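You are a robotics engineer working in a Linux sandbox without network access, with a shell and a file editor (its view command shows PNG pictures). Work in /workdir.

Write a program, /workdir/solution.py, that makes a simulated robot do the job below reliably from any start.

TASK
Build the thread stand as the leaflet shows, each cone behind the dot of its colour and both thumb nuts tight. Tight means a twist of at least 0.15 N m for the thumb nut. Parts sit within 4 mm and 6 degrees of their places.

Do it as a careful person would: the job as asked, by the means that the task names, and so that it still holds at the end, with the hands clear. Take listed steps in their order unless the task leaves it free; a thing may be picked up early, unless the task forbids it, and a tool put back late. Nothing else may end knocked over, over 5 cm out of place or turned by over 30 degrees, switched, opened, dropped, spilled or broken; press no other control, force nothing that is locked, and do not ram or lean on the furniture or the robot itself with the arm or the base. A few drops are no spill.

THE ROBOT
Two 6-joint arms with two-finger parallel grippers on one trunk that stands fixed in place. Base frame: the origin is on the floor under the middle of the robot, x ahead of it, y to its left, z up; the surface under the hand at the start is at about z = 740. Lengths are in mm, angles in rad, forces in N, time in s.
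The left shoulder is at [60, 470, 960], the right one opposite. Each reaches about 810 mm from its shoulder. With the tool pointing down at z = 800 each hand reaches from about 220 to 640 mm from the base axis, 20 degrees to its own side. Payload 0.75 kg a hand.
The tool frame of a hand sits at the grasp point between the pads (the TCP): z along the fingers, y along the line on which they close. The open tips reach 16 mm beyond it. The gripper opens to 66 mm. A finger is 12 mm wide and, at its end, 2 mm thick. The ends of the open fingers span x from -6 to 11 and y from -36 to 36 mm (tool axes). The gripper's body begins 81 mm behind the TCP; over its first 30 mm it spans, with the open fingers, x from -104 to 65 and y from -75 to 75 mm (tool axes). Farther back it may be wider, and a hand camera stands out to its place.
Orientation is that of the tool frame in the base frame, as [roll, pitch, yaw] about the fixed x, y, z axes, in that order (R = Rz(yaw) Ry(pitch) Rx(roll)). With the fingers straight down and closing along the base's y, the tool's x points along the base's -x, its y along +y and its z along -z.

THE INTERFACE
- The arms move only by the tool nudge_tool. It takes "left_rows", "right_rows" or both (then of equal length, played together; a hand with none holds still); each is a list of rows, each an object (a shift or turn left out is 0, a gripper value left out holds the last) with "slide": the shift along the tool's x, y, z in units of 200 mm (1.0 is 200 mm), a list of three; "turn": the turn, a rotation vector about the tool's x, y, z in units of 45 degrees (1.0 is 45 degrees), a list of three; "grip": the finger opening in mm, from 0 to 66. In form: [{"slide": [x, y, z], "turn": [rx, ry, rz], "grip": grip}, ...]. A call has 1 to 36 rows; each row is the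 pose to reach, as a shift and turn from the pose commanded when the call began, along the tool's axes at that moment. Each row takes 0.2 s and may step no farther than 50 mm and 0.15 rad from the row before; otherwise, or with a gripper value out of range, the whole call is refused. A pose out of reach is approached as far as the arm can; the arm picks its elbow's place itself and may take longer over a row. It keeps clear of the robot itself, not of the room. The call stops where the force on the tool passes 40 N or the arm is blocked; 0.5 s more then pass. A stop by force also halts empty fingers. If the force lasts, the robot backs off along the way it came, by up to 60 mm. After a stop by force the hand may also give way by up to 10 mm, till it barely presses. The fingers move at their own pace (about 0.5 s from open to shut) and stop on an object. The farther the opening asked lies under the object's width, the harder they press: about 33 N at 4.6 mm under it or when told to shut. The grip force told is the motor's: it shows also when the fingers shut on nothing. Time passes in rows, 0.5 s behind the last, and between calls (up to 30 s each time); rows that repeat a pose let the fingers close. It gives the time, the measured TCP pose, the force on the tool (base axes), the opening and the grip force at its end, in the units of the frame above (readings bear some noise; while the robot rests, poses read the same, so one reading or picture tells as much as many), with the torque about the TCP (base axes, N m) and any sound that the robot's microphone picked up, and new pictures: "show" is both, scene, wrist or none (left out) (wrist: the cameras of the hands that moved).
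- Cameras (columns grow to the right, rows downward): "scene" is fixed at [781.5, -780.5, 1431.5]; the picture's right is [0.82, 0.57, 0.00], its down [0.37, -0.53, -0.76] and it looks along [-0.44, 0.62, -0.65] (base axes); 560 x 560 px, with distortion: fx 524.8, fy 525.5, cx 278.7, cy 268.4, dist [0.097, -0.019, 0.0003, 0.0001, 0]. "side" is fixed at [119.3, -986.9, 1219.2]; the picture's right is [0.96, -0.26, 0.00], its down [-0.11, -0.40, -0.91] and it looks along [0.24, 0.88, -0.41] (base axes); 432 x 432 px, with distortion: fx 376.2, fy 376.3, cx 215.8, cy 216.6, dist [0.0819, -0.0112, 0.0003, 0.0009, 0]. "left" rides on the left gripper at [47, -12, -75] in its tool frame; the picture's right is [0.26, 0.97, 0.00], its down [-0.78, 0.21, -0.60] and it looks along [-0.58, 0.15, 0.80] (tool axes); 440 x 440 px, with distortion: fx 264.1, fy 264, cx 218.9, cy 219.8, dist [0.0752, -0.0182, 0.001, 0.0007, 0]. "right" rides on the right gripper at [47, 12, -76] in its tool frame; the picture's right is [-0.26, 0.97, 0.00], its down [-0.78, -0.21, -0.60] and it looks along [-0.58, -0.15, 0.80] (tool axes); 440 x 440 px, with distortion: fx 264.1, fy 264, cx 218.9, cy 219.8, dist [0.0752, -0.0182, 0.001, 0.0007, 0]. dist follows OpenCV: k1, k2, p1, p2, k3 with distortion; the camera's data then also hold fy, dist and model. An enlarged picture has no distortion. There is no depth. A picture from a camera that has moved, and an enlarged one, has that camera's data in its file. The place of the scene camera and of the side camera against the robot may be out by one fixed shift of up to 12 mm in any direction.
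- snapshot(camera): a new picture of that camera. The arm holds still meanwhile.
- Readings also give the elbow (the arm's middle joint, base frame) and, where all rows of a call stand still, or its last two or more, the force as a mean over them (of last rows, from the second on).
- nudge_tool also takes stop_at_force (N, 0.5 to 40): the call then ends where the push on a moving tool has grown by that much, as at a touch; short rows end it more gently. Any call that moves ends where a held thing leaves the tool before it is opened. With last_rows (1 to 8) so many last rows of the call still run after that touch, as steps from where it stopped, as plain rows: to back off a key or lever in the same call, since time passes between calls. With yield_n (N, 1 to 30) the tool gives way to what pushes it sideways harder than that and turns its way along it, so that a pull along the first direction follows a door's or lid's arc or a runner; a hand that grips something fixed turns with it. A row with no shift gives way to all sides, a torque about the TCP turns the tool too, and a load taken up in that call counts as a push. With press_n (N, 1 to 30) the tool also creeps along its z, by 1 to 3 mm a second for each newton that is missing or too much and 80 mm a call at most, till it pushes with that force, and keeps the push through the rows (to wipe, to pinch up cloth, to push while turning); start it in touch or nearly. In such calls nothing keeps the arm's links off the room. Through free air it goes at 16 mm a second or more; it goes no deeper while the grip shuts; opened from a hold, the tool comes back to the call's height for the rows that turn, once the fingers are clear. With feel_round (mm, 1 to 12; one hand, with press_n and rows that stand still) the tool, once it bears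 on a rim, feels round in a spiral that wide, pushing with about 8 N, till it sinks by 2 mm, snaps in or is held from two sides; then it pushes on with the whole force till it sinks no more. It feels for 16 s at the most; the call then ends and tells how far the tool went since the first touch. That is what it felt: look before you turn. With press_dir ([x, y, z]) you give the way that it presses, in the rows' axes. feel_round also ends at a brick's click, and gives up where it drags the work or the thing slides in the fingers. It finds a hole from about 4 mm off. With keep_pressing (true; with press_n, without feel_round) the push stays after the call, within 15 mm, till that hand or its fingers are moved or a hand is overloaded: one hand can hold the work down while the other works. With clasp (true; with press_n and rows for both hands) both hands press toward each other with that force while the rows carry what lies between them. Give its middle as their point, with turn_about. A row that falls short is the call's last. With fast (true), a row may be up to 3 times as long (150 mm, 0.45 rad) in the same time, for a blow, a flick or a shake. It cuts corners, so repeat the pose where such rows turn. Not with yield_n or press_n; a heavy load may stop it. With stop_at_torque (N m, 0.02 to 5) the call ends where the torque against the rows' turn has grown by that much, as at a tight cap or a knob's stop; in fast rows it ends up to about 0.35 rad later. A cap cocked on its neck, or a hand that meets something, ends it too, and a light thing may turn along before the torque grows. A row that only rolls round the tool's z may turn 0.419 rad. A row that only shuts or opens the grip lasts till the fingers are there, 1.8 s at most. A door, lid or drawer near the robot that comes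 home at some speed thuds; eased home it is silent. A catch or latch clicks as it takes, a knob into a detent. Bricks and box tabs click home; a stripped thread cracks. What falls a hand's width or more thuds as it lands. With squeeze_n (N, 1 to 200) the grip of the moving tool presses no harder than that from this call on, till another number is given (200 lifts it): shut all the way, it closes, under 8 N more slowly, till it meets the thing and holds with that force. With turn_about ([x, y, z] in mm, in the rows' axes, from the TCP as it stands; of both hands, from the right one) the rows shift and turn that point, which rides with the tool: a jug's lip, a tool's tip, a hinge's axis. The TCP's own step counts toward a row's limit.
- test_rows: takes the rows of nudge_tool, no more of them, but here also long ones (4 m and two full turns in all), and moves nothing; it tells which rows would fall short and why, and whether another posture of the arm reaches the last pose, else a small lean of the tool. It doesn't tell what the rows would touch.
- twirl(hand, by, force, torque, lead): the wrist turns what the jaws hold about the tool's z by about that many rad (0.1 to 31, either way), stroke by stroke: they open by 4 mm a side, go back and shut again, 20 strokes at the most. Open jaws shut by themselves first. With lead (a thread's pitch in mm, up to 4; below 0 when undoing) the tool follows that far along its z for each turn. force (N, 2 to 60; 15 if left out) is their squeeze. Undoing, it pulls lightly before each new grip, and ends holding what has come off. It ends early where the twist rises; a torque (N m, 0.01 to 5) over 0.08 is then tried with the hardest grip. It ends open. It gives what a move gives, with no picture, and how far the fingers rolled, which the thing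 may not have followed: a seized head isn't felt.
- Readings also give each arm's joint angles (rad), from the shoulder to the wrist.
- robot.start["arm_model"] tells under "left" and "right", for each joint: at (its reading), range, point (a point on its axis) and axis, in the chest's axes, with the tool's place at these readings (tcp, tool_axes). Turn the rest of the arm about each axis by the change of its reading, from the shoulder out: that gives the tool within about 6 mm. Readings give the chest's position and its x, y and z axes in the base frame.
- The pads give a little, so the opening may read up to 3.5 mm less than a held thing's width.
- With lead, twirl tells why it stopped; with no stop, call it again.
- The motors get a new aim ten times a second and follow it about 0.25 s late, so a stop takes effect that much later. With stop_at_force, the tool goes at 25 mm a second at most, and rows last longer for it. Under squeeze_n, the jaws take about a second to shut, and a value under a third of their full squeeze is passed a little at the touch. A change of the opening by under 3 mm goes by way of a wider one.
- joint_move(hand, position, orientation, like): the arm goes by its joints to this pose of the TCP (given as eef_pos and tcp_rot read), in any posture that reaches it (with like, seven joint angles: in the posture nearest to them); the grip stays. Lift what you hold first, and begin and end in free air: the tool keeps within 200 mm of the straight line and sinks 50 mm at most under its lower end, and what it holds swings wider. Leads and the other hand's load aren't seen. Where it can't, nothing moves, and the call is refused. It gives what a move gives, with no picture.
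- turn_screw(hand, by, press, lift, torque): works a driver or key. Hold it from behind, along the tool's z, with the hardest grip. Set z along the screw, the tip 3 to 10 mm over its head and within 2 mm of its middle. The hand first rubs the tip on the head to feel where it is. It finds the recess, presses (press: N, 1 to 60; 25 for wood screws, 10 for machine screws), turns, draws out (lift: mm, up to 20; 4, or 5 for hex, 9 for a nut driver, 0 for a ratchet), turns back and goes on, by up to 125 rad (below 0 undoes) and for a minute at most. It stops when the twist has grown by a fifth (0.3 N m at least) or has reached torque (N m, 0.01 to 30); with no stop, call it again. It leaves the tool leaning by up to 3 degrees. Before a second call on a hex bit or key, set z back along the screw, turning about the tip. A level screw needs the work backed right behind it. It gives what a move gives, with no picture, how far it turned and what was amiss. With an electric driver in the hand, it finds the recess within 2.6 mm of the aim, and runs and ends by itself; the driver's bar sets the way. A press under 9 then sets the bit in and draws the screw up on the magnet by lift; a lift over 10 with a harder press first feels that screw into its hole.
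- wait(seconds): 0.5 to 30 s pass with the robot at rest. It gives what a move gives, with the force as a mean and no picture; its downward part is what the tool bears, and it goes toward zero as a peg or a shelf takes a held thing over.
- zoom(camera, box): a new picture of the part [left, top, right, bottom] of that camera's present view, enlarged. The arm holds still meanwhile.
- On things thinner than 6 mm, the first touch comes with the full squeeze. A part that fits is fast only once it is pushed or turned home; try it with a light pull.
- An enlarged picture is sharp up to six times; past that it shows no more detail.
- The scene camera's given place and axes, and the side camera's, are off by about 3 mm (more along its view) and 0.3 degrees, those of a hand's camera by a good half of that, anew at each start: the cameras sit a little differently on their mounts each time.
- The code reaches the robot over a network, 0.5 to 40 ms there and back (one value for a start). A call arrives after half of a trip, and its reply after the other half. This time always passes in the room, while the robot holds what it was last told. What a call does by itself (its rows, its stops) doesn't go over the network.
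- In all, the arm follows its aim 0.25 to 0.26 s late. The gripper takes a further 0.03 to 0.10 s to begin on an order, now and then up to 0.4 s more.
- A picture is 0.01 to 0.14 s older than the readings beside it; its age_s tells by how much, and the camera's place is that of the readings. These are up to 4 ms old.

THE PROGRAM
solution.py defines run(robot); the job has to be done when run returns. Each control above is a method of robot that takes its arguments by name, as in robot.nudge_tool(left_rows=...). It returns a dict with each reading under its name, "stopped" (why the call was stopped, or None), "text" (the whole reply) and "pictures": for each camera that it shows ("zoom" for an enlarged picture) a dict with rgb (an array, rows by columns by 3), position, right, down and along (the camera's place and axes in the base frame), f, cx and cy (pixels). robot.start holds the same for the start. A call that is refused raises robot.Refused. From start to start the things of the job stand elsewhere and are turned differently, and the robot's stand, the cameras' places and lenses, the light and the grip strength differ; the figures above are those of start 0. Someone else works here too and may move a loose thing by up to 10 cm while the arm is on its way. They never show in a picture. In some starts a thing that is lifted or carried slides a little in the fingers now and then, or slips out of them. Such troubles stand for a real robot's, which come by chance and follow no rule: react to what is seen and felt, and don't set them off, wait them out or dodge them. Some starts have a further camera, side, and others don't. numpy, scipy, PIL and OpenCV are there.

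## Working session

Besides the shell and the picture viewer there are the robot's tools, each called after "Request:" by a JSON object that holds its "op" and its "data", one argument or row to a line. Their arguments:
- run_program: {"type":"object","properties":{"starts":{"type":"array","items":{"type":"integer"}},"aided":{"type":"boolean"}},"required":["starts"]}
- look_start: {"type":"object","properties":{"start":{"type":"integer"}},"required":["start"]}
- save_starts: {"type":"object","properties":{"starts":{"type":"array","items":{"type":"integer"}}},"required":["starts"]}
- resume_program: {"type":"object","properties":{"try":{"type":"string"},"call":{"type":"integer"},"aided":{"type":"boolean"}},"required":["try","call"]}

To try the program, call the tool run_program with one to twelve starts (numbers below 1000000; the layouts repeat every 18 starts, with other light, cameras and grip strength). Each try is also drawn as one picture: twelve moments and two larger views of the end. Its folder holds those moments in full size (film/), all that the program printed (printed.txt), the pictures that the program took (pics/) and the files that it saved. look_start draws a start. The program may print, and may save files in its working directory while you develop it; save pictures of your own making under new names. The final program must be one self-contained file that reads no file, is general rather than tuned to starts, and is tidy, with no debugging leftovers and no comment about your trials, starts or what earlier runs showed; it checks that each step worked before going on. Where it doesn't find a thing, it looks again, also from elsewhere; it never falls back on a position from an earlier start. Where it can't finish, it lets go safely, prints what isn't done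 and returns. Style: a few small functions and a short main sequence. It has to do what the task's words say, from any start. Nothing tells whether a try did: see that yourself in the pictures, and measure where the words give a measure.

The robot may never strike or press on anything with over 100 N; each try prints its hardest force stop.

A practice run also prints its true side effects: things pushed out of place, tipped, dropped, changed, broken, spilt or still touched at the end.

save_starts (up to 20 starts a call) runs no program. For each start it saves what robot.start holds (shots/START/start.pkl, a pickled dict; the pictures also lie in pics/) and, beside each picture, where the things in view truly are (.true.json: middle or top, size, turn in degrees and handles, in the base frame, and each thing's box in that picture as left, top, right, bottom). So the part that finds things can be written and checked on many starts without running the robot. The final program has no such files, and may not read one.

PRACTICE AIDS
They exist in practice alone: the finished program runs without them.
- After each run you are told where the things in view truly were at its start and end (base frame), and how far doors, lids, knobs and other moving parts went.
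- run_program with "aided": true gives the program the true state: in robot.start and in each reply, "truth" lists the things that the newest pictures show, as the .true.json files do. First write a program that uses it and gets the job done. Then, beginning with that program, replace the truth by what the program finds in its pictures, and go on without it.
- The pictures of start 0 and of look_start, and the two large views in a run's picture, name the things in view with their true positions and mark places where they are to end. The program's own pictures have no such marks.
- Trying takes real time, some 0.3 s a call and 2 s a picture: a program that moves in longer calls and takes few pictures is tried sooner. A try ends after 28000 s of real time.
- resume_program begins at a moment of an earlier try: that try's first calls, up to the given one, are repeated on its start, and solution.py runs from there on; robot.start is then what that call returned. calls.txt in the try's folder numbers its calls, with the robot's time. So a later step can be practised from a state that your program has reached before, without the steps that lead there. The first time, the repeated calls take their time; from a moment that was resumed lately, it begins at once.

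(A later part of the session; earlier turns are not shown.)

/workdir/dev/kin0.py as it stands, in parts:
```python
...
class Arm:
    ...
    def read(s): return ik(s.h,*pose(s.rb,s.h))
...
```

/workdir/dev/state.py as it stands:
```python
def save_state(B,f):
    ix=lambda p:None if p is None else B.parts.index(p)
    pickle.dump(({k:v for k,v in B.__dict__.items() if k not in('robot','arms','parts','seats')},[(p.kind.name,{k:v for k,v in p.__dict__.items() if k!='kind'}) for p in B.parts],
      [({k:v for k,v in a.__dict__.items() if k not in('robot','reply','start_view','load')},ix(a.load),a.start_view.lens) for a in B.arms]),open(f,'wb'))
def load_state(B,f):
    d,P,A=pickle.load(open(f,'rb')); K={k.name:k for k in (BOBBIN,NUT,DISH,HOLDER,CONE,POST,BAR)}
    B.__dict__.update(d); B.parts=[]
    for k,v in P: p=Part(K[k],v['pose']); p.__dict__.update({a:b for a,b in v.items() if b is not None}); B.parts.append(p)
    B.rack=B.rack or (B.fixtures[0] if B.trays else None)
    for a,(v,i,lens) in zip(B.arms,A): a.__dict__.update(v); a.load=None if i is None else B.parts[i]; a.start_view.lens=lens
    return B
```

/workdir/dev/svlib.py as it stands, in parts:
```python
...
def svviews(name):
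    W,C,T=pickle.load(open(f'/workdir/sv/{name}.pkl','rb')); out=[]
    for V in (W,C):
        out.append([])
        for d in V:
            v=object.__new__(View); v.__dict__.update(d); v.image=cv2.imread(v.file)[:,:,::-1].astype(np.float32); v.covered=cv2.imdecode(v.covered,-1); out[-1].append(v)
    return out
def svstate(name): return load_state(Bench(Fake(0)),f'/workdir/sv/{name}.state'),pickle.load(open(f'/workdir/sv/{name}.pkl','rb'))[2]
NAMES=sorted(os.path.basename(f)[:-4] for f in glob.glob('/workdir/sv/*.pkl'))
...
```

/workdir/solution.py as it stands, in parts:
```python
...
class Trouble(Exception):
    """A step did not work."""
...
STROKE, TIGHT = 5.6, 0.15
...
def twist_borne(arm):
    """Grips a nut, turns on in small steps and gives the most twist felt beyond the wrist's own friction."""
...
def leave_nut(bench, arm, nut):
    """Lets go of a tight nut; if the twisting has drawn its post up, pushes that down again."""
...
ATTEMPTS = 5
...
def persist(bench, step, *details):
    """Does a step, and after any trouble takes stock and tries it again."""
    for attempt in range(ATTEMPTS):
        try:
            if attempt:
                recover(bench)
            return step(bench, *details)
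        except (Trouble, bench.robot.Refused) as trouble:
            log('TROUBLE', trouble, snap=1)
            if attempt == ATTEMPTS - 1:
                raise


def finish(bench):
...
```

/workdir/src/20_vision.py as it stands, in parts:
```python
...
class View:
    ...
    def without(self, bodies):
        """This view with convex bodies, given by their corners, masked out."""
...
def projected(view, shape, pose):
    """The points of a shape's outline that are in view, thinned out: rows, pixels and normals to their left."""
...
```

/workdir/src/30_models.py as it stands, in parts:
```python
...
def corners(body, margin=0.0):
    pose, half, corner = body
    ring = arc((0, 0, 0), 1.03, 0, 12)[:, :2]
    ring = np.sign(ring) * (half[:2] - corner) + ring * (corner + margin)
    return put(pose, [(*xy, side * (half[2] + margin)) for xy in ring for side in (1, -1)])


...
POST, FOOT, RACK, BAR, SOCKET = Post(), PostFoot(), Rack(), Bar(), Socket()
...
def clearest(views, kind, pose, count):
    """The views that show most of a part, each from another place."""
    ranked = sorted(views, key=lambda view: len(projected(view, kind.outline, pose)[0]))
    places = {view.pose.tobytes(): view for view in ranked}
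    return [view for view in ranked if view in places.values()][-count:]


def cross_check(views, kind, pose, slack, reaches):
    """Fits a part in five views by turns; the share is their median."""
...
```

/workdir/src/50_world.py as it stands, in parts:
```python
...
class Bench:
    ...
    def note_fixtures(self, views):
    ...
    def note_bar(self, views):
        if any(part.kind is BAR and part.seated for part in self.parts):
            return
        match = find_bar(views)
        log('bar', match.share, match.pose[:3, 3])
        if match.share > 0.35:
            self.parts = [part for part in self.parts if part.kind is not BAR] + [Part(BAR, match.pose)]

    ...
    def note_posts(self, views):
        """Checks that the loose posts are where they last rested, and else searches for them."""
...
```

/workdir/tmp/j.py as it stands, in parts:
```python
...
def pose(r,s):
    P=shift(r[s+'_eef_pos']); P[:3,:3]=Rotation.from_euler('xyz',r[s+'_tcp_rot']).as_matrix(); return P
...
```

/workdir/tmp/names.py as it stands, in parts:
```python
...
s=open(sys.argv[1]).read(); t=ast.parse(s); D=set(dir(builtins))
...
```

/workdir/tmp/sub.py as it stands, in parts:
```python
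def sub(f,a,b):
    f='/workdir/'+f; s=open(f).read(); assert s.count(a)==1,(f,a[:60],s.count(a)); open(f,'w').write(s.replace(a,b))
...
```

```bash
cd /workdir && sed -n 271,520p src/70_skills.py; cat dev/devhead.py dev/tail_f.py dev/tail_d.py
```

```text
            pick(bench, part, {arm: grip})
            return arm
        if part.kind is POST:
            return hand_over(bench, part, seat)
        if np.isinf(relay[0]):
            make_room(bench, part)
        else:
            pick(bench, part, {relay[1]: relay[2]})
            set_down(bench, relay[1], seat)
    raise Trouble('the %s is out of reach' % part.kind.name)


# -------------------------------------------------------------- assembling

STROKE, TIGHT = 5.6, 0.15
TRIES = shift([(0, 0, 0)] * 3 + [*arc((0, 0, 0), 1, 0, 4)[:, :3], *arc((0, 0, 0), 2, 0, 5)[:, :3]])


def draw_base_closer(bench):
    """Slides the base by its far socket if an upright hand could not reach a nut."""
    slide = shift(best_slide(bench))
    if not slide[:3, 3].any():
        return
    lane = box(shift(slide[:3, 3] / 2) @ bench.base, *(abs(slide[:3, 3] @ bench.base[:3, :2]) / 2 + [187, 65]), 0, 50)
    for part in bench.loose:
        if distances(part.pose[None, :3, 3], [lane]).min() < part.kind.radius:
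            move_aside(bench, [part], lane)
    sockets = sorted(bench.base @ shift([(*at, 0) for at in SOCKETS]), key=lambda socket: socket[1, 3])
    arm, socket = max(zip(bench.arms, sockets), key=lambda pair: apart(shift(shoulder(pair[0].side)), pair[1]))
    tools = (socket @ SOCKET.turns[:, None] @ SOCKET.grips).reshape(-1, 4, 4)
    cost = visit_cost(arm, tools, SOCKET, 30, bench.bodies())
    if np.isinf(cost.min()):
        raise Trouble('the base is out of reach')
    tool = tools[cost.argmin()]
    call_up(bench, arm)
    travel(bench, arm, inverse(arm.side, tool @ up(-STANDOFF)), opening(SOCKET))
    steer({arm: tool @ up(-25)}, 3)
    steer({arm: tool}, 2)
    set_fingers([arm], 0)
    glide({arm: slide @ tool}, pace=0.1)
    log('drawn', slide[:3, 3], arm.tool[:3, 3] - (slide @ tool)[:3, 3], arm.reply[arm.side + '_wrist_force'])
    glide({arm: arm.tool})
    set_fingers([arm], opening(SOCKET))
    glide({arm: arm.tool @ up(-STANDOFF)})
    locate_base(bench, arm, 50)


def engage(arms, mouth, point=(0, 0, 0), sink=4.0):
    """Lowers a point of the held part onto its pin or into its socket; false if it rests on the edge."""
    arm, foot = arms[0], put(arms[0].hold, point)
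    steer(holding(arms, up(10) @ mouth), (2, 2, 4), point=foot)
    steer(holding(arms, up(4) @ mouth), (0.8, 0.8, 4), point=foot)
    glide(holding(arms, up(-10) @ mouth), pace=0.1)
    log('engage', put(arm.tool, foot) - put(mouth, point), arm.reply[arm.side + '_wrist_force'])
    return put(arm.tool, foot)[2] < put(mouth, point)[2] - sink


def push_home(bench, arms, pose, depth):
    """Lowers the engaged part to a pose in stages, and gives how far above it that ends."""
    def short(height):
        return max(arm.tool[2, 3] - tool[2, 3] for arm, tool in holding(arms, up(height) @ pose).items())

    for height in [*np.arange(depth - 22, 10, -30), -6]:
        glide(holding(arms, up(height) @ pose), pace=0.3)
        log('down', short(height), arms[0].reply[arms[0].side + '_wrist_force'])
        if height > 0 and short(height) > 10:
            return short(0)
    check_hold(bench, arms)
    log('home', short(0), apart(arms[0].load.pose, pose))
    return short(0)


def sight_seat(bench, arm, seat):
    """Takes the held part over its seat and gives that pose; a socket or a stud is measured by itself."""
    place = inv(bench.base) @ carry(bench, arm, bench.base @ seat.place, seat.depth)
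    if not bench.sight_base(arm):
        raise Trouble('the base is not where it was')
    pose, guide = bench.base @ place, {POST: SOCKET, NUT: STUD}.get(seat.kind)
    if guide:
        x, y = arm.tool[:3, :2].T * [1, 1, 0]
        aside = 25 * y * np.sign(y @ (pose - bench.base)[:3, 3]) if guide is SOCKET else -27 * x / (x @ x)
        glide({arm: shift(aside) @ arm.tool})
        match = measure(bench, arm, Part(guide, up(seat.depth - guide.height) @ pose), 4, 0.1)
        if match.share > 0.5 and apart(match.pose, pose) < 7:
            pose[:2, 3] = match.pose[:2, 3]
    if seat.kind is POST:
        sight_foot(bench, arm)
    return pose


def sight_foot(bench, arm):
    """Corrects the held post's lean by a close look at its foot."""
    match = measure(bench, arm, Part(FOOT, arm.load.pose), 4, 0.1)
    if match.share > 0.6:
        old, new = arm.hold[:3, 3], (inv(arm.tool) @ match.pose)[:3, 3]
        arm.hold = twist(np.r_[0, 0, 0, np.cross(old, new) / (old @ old)]) @ arm.hold


def fit_on(bench, seat):
    """Fetches a part and puts it onto its seat, trying all around while it rests on an edge."""
    arm = fetch(bench, seat)
    for offset in TRIES:
        pose = sight_seat(bench, arm, seat)
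        if engage([arm], offset @ up(seat.depth) @ pose) and push_home(bench, [arm], pose, seat.depth) < 4:
            glide(holding([arm], pose))
            return leave(bench, [arm], seat, pose)
        glide(holding([arm], up(seat.depth + 30) @ pose), pace=0.3)
        check_hold(bench, [arm])
    raise Trouble('the %s does not go on' % seat.kind.name)


def leave(bench, arms, seat, pose):
    """Lets go of a part on its seat and checks that it stays there."""
    part = let_go(arms)
    part.pose = pose
    for arm in arms:
        for _ in range(2):
            match = measure(bench, arm, part, 3)
            if match.share > 0.4 and norm(Part(part.kind, match.pose).top - part.top) < 7 + (part.top[2] - TABLE) / 50:
                break
            glide({arm: up(30) @ arm.tool})
        else:
            raise Trouble('the %s does not sit in its place' % part.kind.name)
    part.seated, seat.part = True, part


def spanning(bar, hole, towards):
    """A pose of the bar, the same way round as the given one, with one hole at a point; and that hole."""
    way = np.subtract(towards, hole) / norm(np.subtract(towards, hole))
    end = np.array([-160 * np.sign(way @ bar[:3, 0]), 0, 0])
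    x, y, z = way * np.sign(way @ bar[:3, 0])
    return shift(hole) @ spin(2, np.arctan2(y, x)) @ spin(1, -np.arcsin(z)) @ shift(-end), end


def lift_bar(bench, bar, goal, height):
    bodies, grips = bench.bodies(bar), {}
    for arm in bench.arms:
        choices = BAR.turns[int(bar.pose[1, 0] * SIDES[arm.side] > 0)] @ BAR.grips
        cost = (visit_cost(arm, bar.pose @ choices, BAR, 45, bodies) + BAR.demerits
                + visit_cost(arm, goal @ choices, BAR, height, bodies))
        if np.isinf(cost.min()):
            raise Trouble('the guide bar is out of reach')
        grips[arm] = choices[cost.argmin()]
        log('plan', arm.side, BAR.styles[cost.argmin()], cost.min())
        park(bench, arm)
    pick(bench, bar, grips)
    glide(holding(bench.arms, up(goal[2, 3] + height - bar.pose[2, 3]) @ bar.pose))


def fit_bar(bench, seat):
    """Lifts the bar with both hands and lowers it over one stud, then over the other."""
    arms, bar = bench.arms, choose(bench, seat)
    posts = sorted((part for part in bench.parts if part.kind is POST), key=lambda post: post.top[1])
    goal = up(-seat.depth) @ spanning(bar.pose, posts[0].top, posts[1].top)[0]
    if not arms[0].load:
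        lift_bar(bench, bar, goal, seat.depth + 35)
    for offset in TRIES:
        glide(holding(arms, up(seat.depth + 35) @ goal))
        check_hold(bench, arms)
        for arm, post in zip(arms, posts):
            match = measure(bench, arm, post, 4, 0.1)
            if match.share < 0.25:
                raise Trouble('a post is not in its socket')
            post.pose = match.pose if match.share > 0.5 else post.pose
        right, left = (put(offset, post.top) for post in posts)
        goal = inv(offset) @ up(-seat.depth) @ spanning(goal, right, left)[0]
        if (engage(arms, *spanning(goal, right, left + [0, 0, 20]))
                and engage(arms[::-1], *spanning(goal, left, right - [0, 0, 17]))
                and push_home(bench, arms, goal, seat.depth) < seat.depth - 5):
            leave(bench, arms, seat, goal)
            return bench.fixtures.append(box(goal, 172, 17, -200, 0))
    raise Trouble('the guide bar does not go on')


def start_nut(bench, seat):
    """Puts a nut onto its stud. One that has caught draws its post along, so it is never lifted far again."""
    arm = fetch(bench, seat)
    pose = sight_seat(bench, arm, seat)
    for offset in TRIES[[0, 7, 9, 11, 8, 10]]:
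        if engage([arm], offset @ up(seat.depth) @ pose, sink=0.4 * seat.depth):
            break
    glide(holding([arm], up(-8) @ pose), pace=0.3)
    glide(holding([arm], pose))
    leave(bench, [arm], seat, pose)


def wind_back(bench, arm, nut):
    """Turns the open hand back round a nut and centres it there."""
    set_fingers([arm], opening(NUT))
    steer({arm: up(4) @ nut.pose @ spin(2, heading(arm.tool)) @ NUT.grips[0]}, 3)
    roll(arm, -STROKE / 2 - arm.q[5])
    match = measure(bench, arm, nut, 3, 2)
    if match.share < 0.3:
        raise Trouble('the thumb nut is not on its stud')
    nut.pose = shift(match.pose[:3, 3])
    steer({arm: nut.pose @ spin(2, heading(arm.tool)) @ NUT.grips[0]}, (1.5, 1.5, 2.2))


def twist_borne(arm):
    """Grips a nut, turns on in small steps and gives the most twist felt beyond the wrist's own friction."""
    friction, felt = np.mean([roll(arm, 0.06) for _ in range(3)]), [0.0]
    set_fingers([arm], 0)
    while len(felt) < 30 and np.mean(felt[-2:]) < 1.5 * TIGHT:
        felt.append(roll(arm, 0.025) - friction)
        log('proof', friction, felt[-1] + friction, arm.reading[5], arm.gap)
    return np.convolve(felt, [0.5, 0.5]).max()


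def leave_nut(bench, arm, nut):
    """Lets go of a tight nut; if the twisting has drawn its post up, pushes that down again."""
    for _ in range(3):
        set_fingers([arm], opening(NUT))
        rise = measure(bench, arm, nut, 3, 2).pose[2, 3] - (TABLE + POST_FOOT + 200 + BAR.height)
        log('rise', rise)
        if rise < 1.8:
            break
        set_fingers([arm], 0)
        glide({arm: up(-rise - 8) @ arm.tool}, pace=0.1)
        glide({arm: arm.tool})
    set_fingers([arm], opening(NUT))
    glide({arm: arm.tool @ up(-STANDOFF)})
    if not -2.7 < rise < 3.5:
        raise Trouble('the thumb nut does not lie on the bar')


def tighten(bench, seat):
    """Runs a nut down its stud, stroke by stroke, until it lies on the bar and bears the twist."""
    nut = seat.part
    arm = min(bench.arms, key=lambda arm: norm(shoulder(arm.side) - nut.top))
    choices = NUT.turns @ NUT.grips[0]
    call_up(bench, arm)
    grip = choices[abs(inverse(arm.side, nut.pose @ choices)[:, 5]).argmin()]
    hover(bench, arm, nut, grip)
    nut.pose = shift(reach_for(bench, arm, nut, grip)[:3, 3])
    wind_back(bench, arm, nut)
    for _ in range(12):
        set_fingers([arm], 0)
        felt = roll(arm, STROKE / 2 - arm.q[5], stop_at_torque=TIGHT)
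        log('stroke', felt, arm.reading[5], arm.gap, arm.reply[arm.side + '_grip_force'], arm.reply['stopped'])
        wind_back(bench, arm, nut)
        log('nut z', nut.pose[2, 3] - TABLE - POST_FOOT - 208)
        if felt > TIGHT and twist_borne(arm) > 1.15 * TIGHT:
            break
    else:
        raise Trouble('the thumb nut does not get tight')
    leave_nut(bench, arm, nut)




# ================= DEV =================
import pickle, time, sys, traceback
LOG=[]
class Rec:
    def __init__(s,robot): s.r=robot; s.Refused=robot.Refused; s.start=robot.start; s.n=0; s.t=0; s.truth=robot.start.get('truth'); LOG.append(('start',{},s.strip(robot.start),0))
    def strip(s,r):
        d=dict(r); d['pictures']={k:{a:b for a,b in v.items() if a!='rgb'} for k,v in r.get('pictures',{}).items()}; return d
    def __getattr__(s,name):
        def f(**kw):
            t=time.time(); r=getattr(s.r,name)(**kw); s.n+=1; s.t=r.get('t',s.t)
            if r.get('truth'): s.truth=r['truth']
            LOG.append((name,kw,s.strip(r),time.time()-t)); return r
        return f
    def save(s): pickle.dump(LOG,open('log.pkl','wb'))
np.set_printoptions(precision=2,suppress=True,linewidth=170)
OUT=[None,None,0]
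def log(*a,view=None,shape=None,pose=None,extra=None,snap=0):
    if OUT[0] is None: OUT[0]=open('out.txt','w')
    f=lambda x:'%.2f'%x if isinstance(x,(float,np.floating)) else ' '.join(map(f,x)) if isinstance(x,list) else str(np.round(x,1)) if isinstance(x,np.ndarray) else str(x)
    s=' '.join(f(x) for x in a); rb=OUT[1]
    if snap:
        cv2.imwrite('t%04d.jpg'%rb.n,rb.r.zoom(camera='scene',box=[130,70,530,470])['pictures']['zoom']['rgb'][:,:,::-1]); s+=' @'+'>'.join(f.name for f in traceback.extract_tb(sys.exc_info()[2]))
    if view is not None:
        im=view.image.copy(); im[view.covered>0]=im[view.covered>0]*.8+[25,0,0]; im=im.clip(0,255).astype(np.uint8)
        if shape is not None:
            for p in projected(view,shape,pose)[1]: cv2.circle(im,tuple(((p)*16).astype(int)),10,(255,0,255),-1,cv2.LINE_AA,4)
        cv2.imwrite('m%04d.jpg'%rb.n,im[:,:,::-1])
        d=dict(view.__dict__); d['image']=cv2.imencode('.png',d['image'].astype(np.uint8))[1]; d['covered']=cv2.imencode('.png',d['covered'])[1]
        pickle.dump((s,d,pose,extra),open('v%04d.pkl'%rb.n,'wb'))
    OUT[0].write('%d %.0fs %s\n'%(rb.n,rb.t,' '.join(s.split()))); OUT[0].flush()
def WHICH(robot):
    D={(316.2, 158.9, 1079.8): 0, (355.4, 219.3, 1047.9): 1, (333.2, 114.4, 1034.5): 2, (326.6, 133.6, 1013.0): 3, (349.1, 229.9, 1081.5): 4, (351.7, 226.2, 1064.8): 5, (368.2, 195.8, 1035.8): 6, (336.7, 247.0, 1053.5): 7, (387.1, 155.0, 955.8): 8, (367.0, 198.3, 1043.0): 9, (390.9, 284.2, 1045.7): 10, (354.8, 220.0, 1071.8): 11, (368.1, 197.2, 1018.3): 12, (444.3, 326.0, 985.6): 13, (329.7, 127.4, 1009.4): 14, (427.8, 298.1, 977.4): 15, (312.6, 165.5, 1041.4): 16, (375.1, 233.3, 997.5): 17}
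    k=min(D,key=lambda k:norm(np.subtract(k,robot.start['left_eef_pos'])))
    return D[k] if norm(np.subtract(k,robot.start['left_eef_pos']))<1 else -1
main=run
def run(robot):
    rb=OUT[1]=Rec(robot)
    try: main(rb); log('END',snap=1)
    except Exception as e: log('CRASH',repr(e),traceback.extract_tb(e.__traceback__)[-1].lineno,snap=1); print('CRASH',repr(e))
    finally: rb.save()
main=run
# practice build only: the program's own fingers let go of parts on the way, to exercise the recovery
RNG=[None]; PLAN={}; COUNT={}; ARMED=[None]; sd=send; gr=grasp; ps=persist; la=look_around; TRUE={}
def grasp(bench,part,grips):
    handed=any(a.load for a in bench.arms); gr(bench,part,grips); k=part.kind.name; ARMED[0]=None
    if handed or getattr(part,'fell',0): return
    COUNT[k]=COUNT.get(k,0)+1
    if COUNT[k] in PLAN.get(k,()): part.fell=1; ARMED[0]=[list(grips)[RNG[0].integers(len(grips))],int(RNG[0].integers(2,13))]
def send(aims,grip=None,**o):
    if ARMED[0] and ARMED[0][0] in aims and ARMED[0][0].load:
        arm,n=ARMED[0]; m=len(aims[arm])
        if grip is not None: ARMED[0]=None
        elif n<m:
            ARMED[0]=None; rows={a.side+'_rows':a.rows(aims[a][:n+3]) for a in aims}
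            for r in rows[arm.side+'_rows'][n:]: r['grip']=min(66.,arm.gap+12)
            rep=arm.robot.nudge_tool(**rows,**o)
            for a in aims: a.note(rep)
            sd({arm:arm.aim[None]},0); log('DROP',arm.load.kind.name,n,arm.load.pose[:3,3],arm.gap,snap=1); raise Trouble('dropped')
        else: ARMED[0][1]-=m
    sd(aims,grip,**o)
def look_around(bench):
    n=len(LOG); la(bench); T={}
    for e in LOG[n:]:
        for t in e[2].get('truth') or []: T[(t['name'],*t['centre'])]=t
    for t in T.values():
        d=min([norm(put(p.pose,[0,0,p.kind.height/2])-t['centre']) for p in bench.parts if p.kind.name in t['name'].replace('cone ','')]+[999])
        if (t['tilt']>3 or d>14) and 'base' not in t['name']: log('TRUE',t['name'],t['centre'],t['tilt'],d)
    for p in bench.parts:
        if slant(p.pose)>.1: log('TRUE mine',p.kind.name,put(p.pose,[0,0,p.kind.height/2]),np.degrees(slant(p.pose)))
ATTEMPTS=4
def persist(bench,step,*d):
    try: ps(bench,step,*d)
    except (Trouble,bench.robot.Refused) as e:
        log('FAIL skip',e)
        if d and d[0].kind in (POST,BAR,NUT): raise
        finish(bench)
def run(robot):
    rb=OUT[1]=Rec(robot); w=RNG[0]=np.random.default_rng(int(abs(robot.start['left_eef_pos'][0]*1000+robot.start['right_eef_pos'][1]*10)))
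    PLAN.update({'cone':list(w.choice([1,2,3,4],2,replace=False)),w.choice(['holder','holder','dish']):[w.integers(1,5)],w.choice(['post','guide bar']):[1]})
    if 'post' in PLAN: PLAN['post']=[w.integers(1,3)]; PLAN['guide bar']=[1]
    PLAN['thumb nut']=[1]
    if w.random()<.3: PLAN['bobbin']=[1]
    try: main(rb); log('END',snap=1)
    except Exception as e: log('CRASH',repr(e),traceback.extract_tb(e.__traceback__)[-1].lineno,snap=1); print('CRASH',repr(e))
    finally: rb.save()
```

```bash
cd /workdir && cat dev/svlib.py dev/cases.py tmp/t86.py tmp/names.py tmp/sub.py; ls sv | head -80; df -h /workdir | tail -1
```

```text
exec(open('/workdir/dev/lib.py').read())
def svviews(name):
    W,C,T=pickle.load(open(f'/workdir/sv/{name}.pkl','rb')); out=[]
    for V in (W,C):
        out.append([])
        for d in V:
            v=object.__new__(View); v.__dict__.update(d); v.image=cv2.imread(v.file)[:,:,::-1].astype(np.float32); v.covered=cv2.imdecode(v.covered,-1); out[-1].append(v)
    return out
def svstate(name): return load_state(Bench(Fake(0)),f'/workdir/sv/{name}.state'),pickle.load(open(f'/workdir/sv/{name}.pkl','rb'))[2]
NAMES=sorted(os.path.basename(f)[:-4] for f in glob.glob('/workdir/sv/*.pkl'))
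CASES=[('030_108_0522',HOLDER,(398,208,760),98),('030_108_0698',HOLDER,(398,208,760),98),('030_108_1060',CONE,(511,81,776),82),('030_108_1370',CONE,(499,266,773),98),('030_109_0743',CONE,(493,252,803),26),
('030_109_0884',CONE,(512,303,773),98),('030_110_0836',CONE,(573,199,791),63),('030_114_2092',CONE,(202,-58,766),95),('030_118_0908',CONE,(357,254,768),100),('030_112_0321',DISH,(467,-60,785),42),
('032_151_0276',BOBBIN,(365,-3,750),90),('032_151_0372',BOBBIN,(365,-3,750),90),('030_110_1345',POST,(414,-299,765),99),('030_112_1016',POST,(536,-70,751),93),('030_114_2691',POST,(307,138,746),90),('030_118_1160',POST,(550,38,746),90),('030_122_1104',POST,(528,-103,746),90)]
KN={'cone dish':DISH,'cone holder':HOLDER,'overlock cone':CONE,'square post':POST,'guide bar':BAR,'thumb nut':NUT,'bobbin':BOBBIN}
def case(i):
    n,kind,c,tilt=CASES[i]; B,T=svstate(n); W,C=svviews(n); colour=None
    if T:
        B.parts=[p for p in B.parts if p.kind is NUT]
        for t in T:
            k=next((v for s,v in KN.items() if s in t['name']),None)
            if 'base' in t['name']: B.place=np.r_[t['centre'][:2],radians(t['yaw'])] if norm(B.place[:2]-t['centre'][:2])>3 else B.place
            if k is CONE and norm(np.subtract(t['centre'],c))<5: colour=t['name'].split()[0]
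            if k and t['tilt']<=5: B.parts.append(Part(k,shift(t['centre'])@spin(2,radians(t['yaw']))@up(-k.height/2)))
    else: B.parts=[p for p in B.parts if p.kind is not kind]
    return B,(W+C if kind is POST else C),kind,np.array(c,float),tilt,colour
# builds fallen-part cases from aided runs: views + truth
exec(open('/workdir/dev/lib.py').read())
import subprocess
for spec in sys.argv[1:]:
    run,calls=spec.split(':'); R='/workdir/runs/'+run
    c0=int([l for l in open(R+'/out.txt') if '=== seat' in l][0].split()[0])
    if not os.path.exists(f'{R}/state{c0}.pkl'): subprocess.run(['python3','dev/replay.py',run,str(c0)])
    L=pickle.load(open(R+'/log.pkl','rb')); P={}
    for f in glob.glob(R+'/pics/*_zoom.json'):
        d=json.load(open(f)); P.setdefault((*d['position'],d['f'],d['cx'],d['cy'],d['age_s']),f[:-4]+'png')
    for call in map(int,calls.split(',')):
        class Rb:
            start=L[0][2]
            def zoom(s,camera,box): return {'pictures':{'zoom':dict(s.pic,rgb=np.zeros((s.size,s.size,3)))}}
        rb=Rb()
        for v in rb.start['pictures'].values(): v['rgb']=np.zeros((440,440,3))
        B=load_state(Bench(rb),f'{R}/state{c0}.pkl'); V=[]; T={}
        for n,kw,r,_ in L[call-100:call+1]:
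            for t in r.get('truth') or []: T[(t['name'],*np.round(np.array(t['centre'])/3))]=t
            if n!='zoom':
                for a in B.arms: a.note(r)
            else:
                d=rb.pic=r['pictures']['zoom']; f=P[(*d['position'],d['f'],d['cx'],d['cy'],d['age_s'])]; rb.size=len(cv2.imread(f)); v=B.arms[kw['camera']=='left'].picture(); v.file=f; V.append(v)
        V=[dict(v.__dict__,image=None,covered=cv2.imencode('.png',v.covered)[1]) for v in V[-72:]]
        f='/workdir/sv/%s_%04d'%(run.replace('start',''),call)
        if not os.path.exists(f+'.pkl'): pickle.dump((V[::4],[v for i,v in enumerate(V) if i%4],list(T.values())),open(f+'.pkl','wb')); save_state(B,f+'.state')
        print(f,[(t['name'],t['centre'],t['tilt']) for t in T.values() if t['tilt']>5],flush=True)
exec(open('dev/svlib.py').read())
def log(*a,**k):
    if a[0]=='search': print(i,a[1],'%.2f'%a[2],a[3],(a[4]-c).round(0),round(a[5]-tilt),'%.0fs'%(time.time()-t),flush=True)
for i in eval(sys.argv[1]):
    B,V,kind,c,tilt,col=case(i); t=time.time()
    sockets = [box(B.base @ shift([*at, 0]), 11, 11, PLATE, SOCKET_TOP) for at in SOCKETS]
    V=[v.without([corners(b,2) for b in ([B.rack] if kind is POST else sockets+[B.leaflet])]) for v in V]
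    B.search(Part(kind,shift(c+[-40,60,0]),col),V)
import ast,builtins,sys,collections,re
s=open(sys.argv[1]).read(); t=ast.parse(s); D=set(dir(builtins))
for n in ast.walk(t):
    if isinstance(n,(ast.FunctionDef,ast.ClassDef)): D.add(n.name)
    if isinstance(n,ast.Name) and not isinstance(n.ctx,ast.Load): D.add(n.id)
    if isinstance(n,ast.arg): D.add(n.arg)
    if isinstance(n,ast.alias): D.add((n.asname or n.name).split('.')[0])
    if isinstance(n,ast.ExceptHandler) and n.name: D.add(n.name)
print('undefined',{n.id for n in ast.walk(t) if isinstance(n,ast.Name)}-D)
c=collections.Counter(re.findall(r'\w+',s)); print('once',[d for d in D-set(dir(builtins)) if c[d]==1])
def sub(f,a,b):
    f='/workdir/'+f; s=open(f).read(); assert s.count(a)==1,(f,a[:60],s.count(a)); open(f,'w').write(s.replace(a,b))
def cut(f,a,b,new):
    f='/workdir/'+f; s=open(f).read(); i=s.index(a); j=s.index(b,i+1) if b else len(s); open(f,'w').write(s[:i]+new+s[j:])
G,M,A,W,P,S,N=['src/%s.py'%n for n in('10_geom','30_models','40_arm','50_world','60_plan','70_skills','80_main')]; V='src/20_vision.py'
030_108_0135.pkl
030_108_0135.state
030_108_0243.pkl
030_108_0243.state
030_108_0522.pkl
030_108_0522.state
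030_108_0698.pkl
030_108_0698.state
030_108_0797.pkl
030_108_0797.state
030_108_0893.pkl
030_108_0893.state
030_108_1060.pkl
030_108_1060.state
030_108_1370.pkl
030_108_1370.state
030_109_0135.pkl
030_109_0135.state
030_109_0295.pkl
030_109_0295.state
030_109_0743.pkl
030_109_0743.state
030_109_0884.pkl
030_109_0884.state
030_109_0992.pkl
030_109_0992.state
030_109_1251.pkl
030_109_1251.state
030_109_1347.pkl
030_109_1347.state
030_109_1519.pkl
030_109_1519.state
030_109_1685.pkl
030_109_1685.state
030_110_0135.pkl
030_110_0135.state
030_110_0475.pkl
030_110_0475.state
030_110_0611.pkl
030_110_0611.state
030_110_0836.pkl
030_110_0836.state
030_110_0932.pkl
030_110_0932.state
030_110_1028.pkl
030_110_1028.state
030_110_1148.pkl
030_110_1148.state
030_110_1345.pkl
030_110_1345.state
030_110_1441.pkl
030_110_1441.state
030_110_1537.pkl
030_110_1537.state
030_112_0135.pkl
030_112_0135.state
030_112_0321.pkl
030_112_0321.state
030_112_1016.pkl
030_112_1016.state
030_114_0586.pkl
030_114_0586.state
030_114_2092.pkl
030_114_2092.state
030_114_2691.pkl
030_114_2691.state
030_115_0325.pkl
030_115_0325.state
030_115_0672.pkl
030_115_0672.state
030_118_0908.pkl
030_118_0908.state
030_118_1160.pkl
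030_118_1160.state
030_122_1104.pkl
030_122_1104.state
032_151_0135.pkl
032_151_0135.state
032_151_0276.pkl
032_151_0276.state
/dev/vda        252G   22G   60G  27% /
```

```bash
cd /workdir && cat > dev/build.sh <<'EOF'
#!/bin/bash
cd /workdir
if [ -n "$1" ]; then cat src/*.py dev/devhead.py dev/tail_$1.py > solution.py
else cat src/*.py | grep -vE '^\s*log\(' > solution.py; fi
python3 -c "import ast;ast.parse(open('solution.py').read())"
EOF
python3 - <<'EOF'
exec(open('tmp/sub.py').read())
sub(N,"""            if attempt == ATTEMPTS - 1:
                raise
""","""            if attempt == ATTEMPTS - 1:
                raise
            print('Trying again, as %s.' % trouble)
""")
sub(S,"""        if felt > TIGHT and twist_borne(arm) > 1.15 * TIGHT:
            break
    else:
        raise Trouble('the thumb nut does not get tight')
    leave_nut(bench, arm, nut)
""","""        borne = twist_borne(arm) if felt > TIGHT else 0
        if borne > 1.15 * TIGHT:
            print('A thumb nut bears a twist of %.2f N m.' % borne)
            return leave_nut(bench, arm, nut)
    raise Trouble('the thumb nut does not get tight')
""")
EOF
dev/build.sh; python3 tmp/names.py solution.py; grep -n "log" solution.py; awk 'length>120{print FILENAME": "FNR": "length}' solution.py; wc -l solution.py; cat dev/lib.py | head -50
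```

```text
undefined set()
once ['__post_init__', 'run']
solution.py: 204: 121
solution.py: 350: 121
solution.py: 481: 124
solution.py: 672: 124
solution.py: 714: 122
solution.py: 953: 121
solution.py: 1107: 124
solution.py: 1175: 123
solution.py: 1276: 123
solution.py: 1324: 121
1985 solution.py
import os,sys,glob,json,pickle,time
os.environ['OPENBLAS_NUM_THREADS']='1'
for f in sorted(glob.glob('/workdir/src/*.py')): exec(compile(open(f).read(),f,'exec'))
sys.path.insert(0,'/workdir/tmp')
from mont import mont
np.set_printoptions(precision=2,suppress=True,linewidth=170)
def loadpic(f):
    d=json.load(open(f[:-4]+'.json')); d['rgb']=cv2.imread(f)[:,:,::-1].copy(); return d
def truth(s):
    T={}
    for f in glob.glob(f'/workdir/shots/{s%18}/pics/*.true.json'):
        for t in json.load(open(f))['things']: T[(t['name'],*t['centre'])]=t
    return list(T.values())
class Fake:
    def __init__(s,n=0): s.start=pickle.load(open(f'/workdir/shots/{n}/start.pkl','rb'))
    def zoom(s,camera,box): return {'pictures':{'zoom':s.start['pictures'][camera]}}
def overlay(view,items,k=2,mask=True):
    im=view.image.copy()
    if mask: im[view.covered>0]=im[view.covered>0]*.7+[40,0,0]
    im=cv2.resize(im.clip(0,255).astype(np.uint8),None,fx=k,fy=k,interpolation=cv2.INTER_CUBIC)
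    for shape,pose,col in items:
        e,p,n=projected(view,shape,pose)
        for a in p: cv2.circle(im,tuple(((a+.5)*k).astype(int)),1,col,-1)
    return im
def views(run):
    V,place,err=pickle.load(open(f'/workdir/runs/{run}/views.pkl','rb')); out=[]
    for s,t,d in V:
        v=object.__new__(View); v.__dict__.update(d); v.image=v.image.astype(np.float32); v.side=s; v.tag=t; out.append(v)
    return out,place,err
def log(*a,**k): pass
def loadv(f):
    s,d,pose,extra=pickle.load(open(f,'rb')); v=object.__new__(View); v.__dict__.update(d)
    v.image=cv2.imdecode(v.image,-1).astype(np.float32); v.covered=cv2.imdecode(v.covered,-1); v.s=s; v.found=pose; v.extra=extra; v.file=f; return v
exec(open('/workdir/dev/state.py').read())
def surveyed(run,k=0):
    R='/workdir/runs/'+run; out=[]
    for V in pickle.load(open(f'{R}/survey{k}.pkl','rb')):
        out.append([])
        for d in V:
            v=object.__new__(View); v.__dict__.update(d); v.image=cv2.imdecode(v.image,-1).astype(np.float32); v.covered=cv2.imdecode(v.covered,-1); out[-1].append(v)
    return load_state(Bench(Fake(0)),f'{R}/surveystate{k}.pkl'),out[0],out[1]
```

```bash
cd /workdir && cat > tmp/t87.py <<'EOF'
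exec(open('dev/svlib.py').read())
def log(*a,**k):
    if a[0] in('cross','search'): print('  ',a[0],a[1],np.round(a[2],2),np.round(a[3],1))
for n in [n for n in NAMES if n.endswith('0135')]:
    B,T=svstate(n); W,C=svviews(n); print(n); old=[(p.kind.name,p.pose[:3,3].round(1)) for p in B.parts if p.kind in (BAR,POST)]
    B.parts=[]; t=time.time(); B.note_fixtures(W); B.note_bar(W); B.note_posts(W+C); print(old,time.time()-t)
EOF
timeout 560 python3 tmp/t87.py
```

```text
030_108_0135
   cross rack [1.   0.97 0.92 0.67 0.75] [ 482.6 -363.5  746.2]
   cross rack [0.   0.33 0.   0.   0.25] [481.1 306.8 746. ]
   cross guide bar [0.66 0.67 0.8  0.91 0.82] [213.7  15.4 760. ]
   cross guide bar [0.66 0.67 0.8  0.91 0.82] [213.7  15.4 760. ]
   cross post [0.81 0.9  0.88 0.88 0.84] [ 482.6 -363.1  746. ]
   cross post [0.   0.   0.8  0.91 0.9 ] [ 480.3 -262.   746. ]
[('post', array([ 481. , -362.5,  746. ])), ('post', array([ 479.5, -262.5,  746. ])), ('guide bar', array([213.7,  15.4, 760. ]))] 3.3286588191986084
030_109_0135
   cross rack [0.91 1.   0.67 0.97 0.92] [ 530.1 -317.7  746.1]
   cross guide bar [0.83 0.93 0.89 0.86 0.85] [257.   65.6 760. ]
   cross guide bar [0.83 0.93 0.89 0.86 0.85] [257.   65.6 760. ]
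   cross post [0.   0.93 0.7  0.93 0.8 ] [ 530.2 -317.9  746. ]
   cross post [0.87 0.82 0.93 0.94 0.9 ] [ 528.7 -217.8  746. ]
[('post', array([ 528.5, -317.9,  746. ])), ('post', array([ 528.3, -217.9,  746. ])), ('guide bar', array([257. ,  65.6, 760. ]))] 3.379497766494751
030_110_0135
   cross rack [0.92 0.99 0.71 0.97 0.94] [ 526.9 -319.6  746.1]
   cross guide bar [0.89 0.9  0.93 0.94 0.9 ] [274.4  50.  760. ]
   cross guide bar [0.89 0.9  0.93 0.94 0.9 ] [274.4  50.  760. ]
   cross post [0.   0.98 0.79 0.9  0.89] [ 525.9 -318.9  746. ]
   cross post [0.82 0.   0.92 0.91 0.93] [ 525.2 -219.1  746. ]
[('post', array([ 526.1, -318.7,  746. ])), ('post', array([ 525.8, -218.7,  746. ])), ('guide bar', array([274.4,  50. , 760. ]))] 3.137718439102173
030_112_0135
   cross rack [0.97 0.51 0.76 0.97 0.94] [ 525.9 -319.1  746.1]
   cross guide bar [0.98 0.84 0.98 0.8  0.8 ] [293.5  63.2 760. ]
   cross guide bar [0.98 0.84 0.98 0.8  0.8 ] [293.5  63.2 760. ]
   cross post [0.   0.72 0.97 0.94 0.84] [ 527.5 -318.5  746. ]
   cross post [0.79 0.87 0.96 0.93 0.97] [ 526.1 -217.4  746. ]
[('post', array([ 524.1, -318.4,  746. ])), ('post', array([ 523.4, -218.4,  746. ])), ('guide bar', array([293.5,  63.2, 760. ]))] 3.002626895904541
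032_151_0135
   cross rack [0.95 0.7  0.94 1.   0.98] [ 529.6 -270.9  746.2]
   cross rack [0.   0.4  0.   0.27 0.  ] [529.  385.5 746. ]
   cross guide bar [0.9  0.92 0.93 0.93 0.97] [285.   96.3 760. ]
   cross guide bar [0.9  0.92 0.93 0.93 0.97] [285.   96.3 760. ]
   cross post [0.89 0.8  0.91 0.77 0.83] [ 528.4 -269.6  746. ]
   cross post [0.82 0.88 0.86 0.88 0.69] [ 530.5 -169.3  746. ]
[('post', array([ 527.7, -271.1,  746. ])), ('post', array([ 528. , -171.1,  746. ])), ('guide bar', array([285. ,  96.3, 760. ]))] 2.848466634750366
```

```bash
cd /workdir && cat > tmp/t88.py <<'EOF'
exec(open('dev/svlib.py').read())
for n in NAMES:
    B,T=svstate(n); W,C=svviews(n)
    V=[v.without([corners(B.rack,2)]) for v in W+C]; out=[]
    for p in B.parts:
        if p.kind is POST:
            out.append([len(projected(v,POST.outline,p.home)[0]) for v in clearest(V,POST,p.home,5)]); out.append('%.2f'%cross_check(V,POST,p.home,[4, 4, 0.1, 0.3, 0.3, 2], [12, 8, 5, 3]).share)
    print(n,*out,flush=True)
EOF
timeout 560 python3 tmp/t88.py
```

```text
030_108_0135 [64, 67, 94, 113, 118] 0.88 [25, 32, 78, 79, 111] 0.80
030_108_0243 [1, 75, 85, 86, 118] 0.83 [64, 67, 84, 95, 101] 0.94
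030_108_0522 [70, 84, 106, 112, 115] 0.92 [8, 59, 82, 98, 114] 0.88
030_108_0698 [77, 88, 91, 95, 111] 0.85 [19, 25, 69, 73, 108] 0.75
030_108_0797 [60, 70, 78, 99, 104] 0.94 [29, 56, 71, 80, 108] 0.82
030_108_0893 [57, 87, 90, 115, 124] 0.93 [1, 83, 91, 97, 114] 0.88
030_108_1060 [70, 77, 93, 112, 117] 0.88 [19, 22, 77, 96, 105] 0.68
030_108_1370 [25, 67, 80, 113, 118] 0.88 [79, 83, 96, 104, 105] 0.84
030_109_0135 [8, 68, 72, 89, 102] 0.80 [85, 87, 96, 113, 118] 0.90
030_109_0295 [27, 55, 84, 92, 104] 0.82 [66, 83, 91, 100, 108] 0.81
030_109_0743 [42, 53, 91, 105, 106] 0.86 [71, 88, 95, 97, 107] 0.86
030_109_0884 [97, 99, 100, 112, 114] 0.87 [22, 58, 64, 108, 115] 0.90
030_109_0992 [66, 95, 103, 107, 116] 0.93 [88, 96, 102, 108, 120] 0.83
030_109_1251 [92, 96, 97, 98, 107] 0.00 [86, 94, 109, 112, 118] 0.00
030_109_1347 [80, 97, 103, 107, 119] 0.90 [88, 90, 94, 95, 104] 0.00
030_109_1519 [51, 88, 98, 102, 104] 0.00 [91, 91, 96, 107, 108] 0.00
030_109_1685 [58, 84, 86, 87, 107] 0.00 [89, 91, 92, 116, 118] 0.00
030_110_0135 [15, 63, 69, 86, 104] 0.89 [85, 87, 93, 108, 117] 0.91
030_110_0475 [27, 54, 85, 92, 103] 0.90 [66, 83, 92, 95, 98] 0.85
030_110_0611 [46, 53, 94, 100, 111] 0.89 [69, 88, 95, 97, 106] 0.83
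030_110_0836 [97, 99, 100, 108, 117] 0.86 [19, 64, 67, 105, 115] 0.87
030_110_0932 [69, 95, 104, 105, 113] 0.89 [89, 94, 102, 106, 112] 0.82
030_110_1028 [90, 93, 94, 101, 111] 0.82 [88, 89, 94, 105, 110] 0.90
030_110_1148 [26, 88, 95, 95, 107] 0.83 [85, 90, 91, 94, 95] 0.84
030_110_1345 [77, 90, 92, 108, 109] 0.00 [91, 91, 94, 96, 111] 0.00
030_110_1441 [46, 50, 54, 77, 123] 0.00 [85, 88, 93, 110, 110] 0.00
030_110_1537 [72, 76, 82, 91, 103] 0.00 [92, 93, 97, 98, 113] 0.00
030_112_0135 [13, 68, 76, 89, 102] 0.84 [83, 90, 94, 114, 116] 0.93
030_112_0321 [29, 59, 83, 102, 111] 0.84 [68, 81, 91, 96, 100] 0.83
030_112_1016 [67, 98, 105, 106, 122] 0.00 [86, 94, 101, 107, 115] 0.00
030_114_0586 [93, 98, 103, 111, 114] 0.88 [19, 69, 82, 110, 112] 0.80
030_114_2092 [82, 102, 110, 110, 119] 0.85 [85, 93, 93, 96, 112] 0.81
030_114_2691 [42, 92, 92, 110, 116] 0.86 [49, 56, 87, 90, 101] 0.00
030_115_0325 [60, 75, 89, 101, 114] 0.90 [80, 90, 91, 98, 116] 0.85
030_115_0672 [64, 72, 89, 91, 92] 0.87 [95, 96, 97, 98, 113] 0.88
030_118_0908 [38, 73, 82, 101, 108] 0.88 [91, 99, 105, 106, 110] 0.87
030_118_1160 [76, 88, 95, 96, 117] 0.84 [86, 93, 102, 114, 114] 0.00
030_122_1104 [23, 88, 91, 110, 121] 0.87 [16, 86, 87, 98, 105] 0.00
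032_151_0135 [68, 82, 98, 110, 111] 0.83 [83, 92, 97, 99, 114] 0.86
032_151_0276 [68, 81, 86, 102, 113] 0.89 [87, 94, 94, 102, 117] 0.85
032_151_0372 [64, 74, 91, 93, 107] 0.85 [97, 97, 98, 99, 117] 0.86
032_151_0468 [4, 49, 70, 101, 109] 0.84 [53, 71, 91, 92, 96] 0.84
032_151_0564 [32, 83, 84, 105, 112] 0.83 [90, 98, 101, 107, 110] 0.85
```

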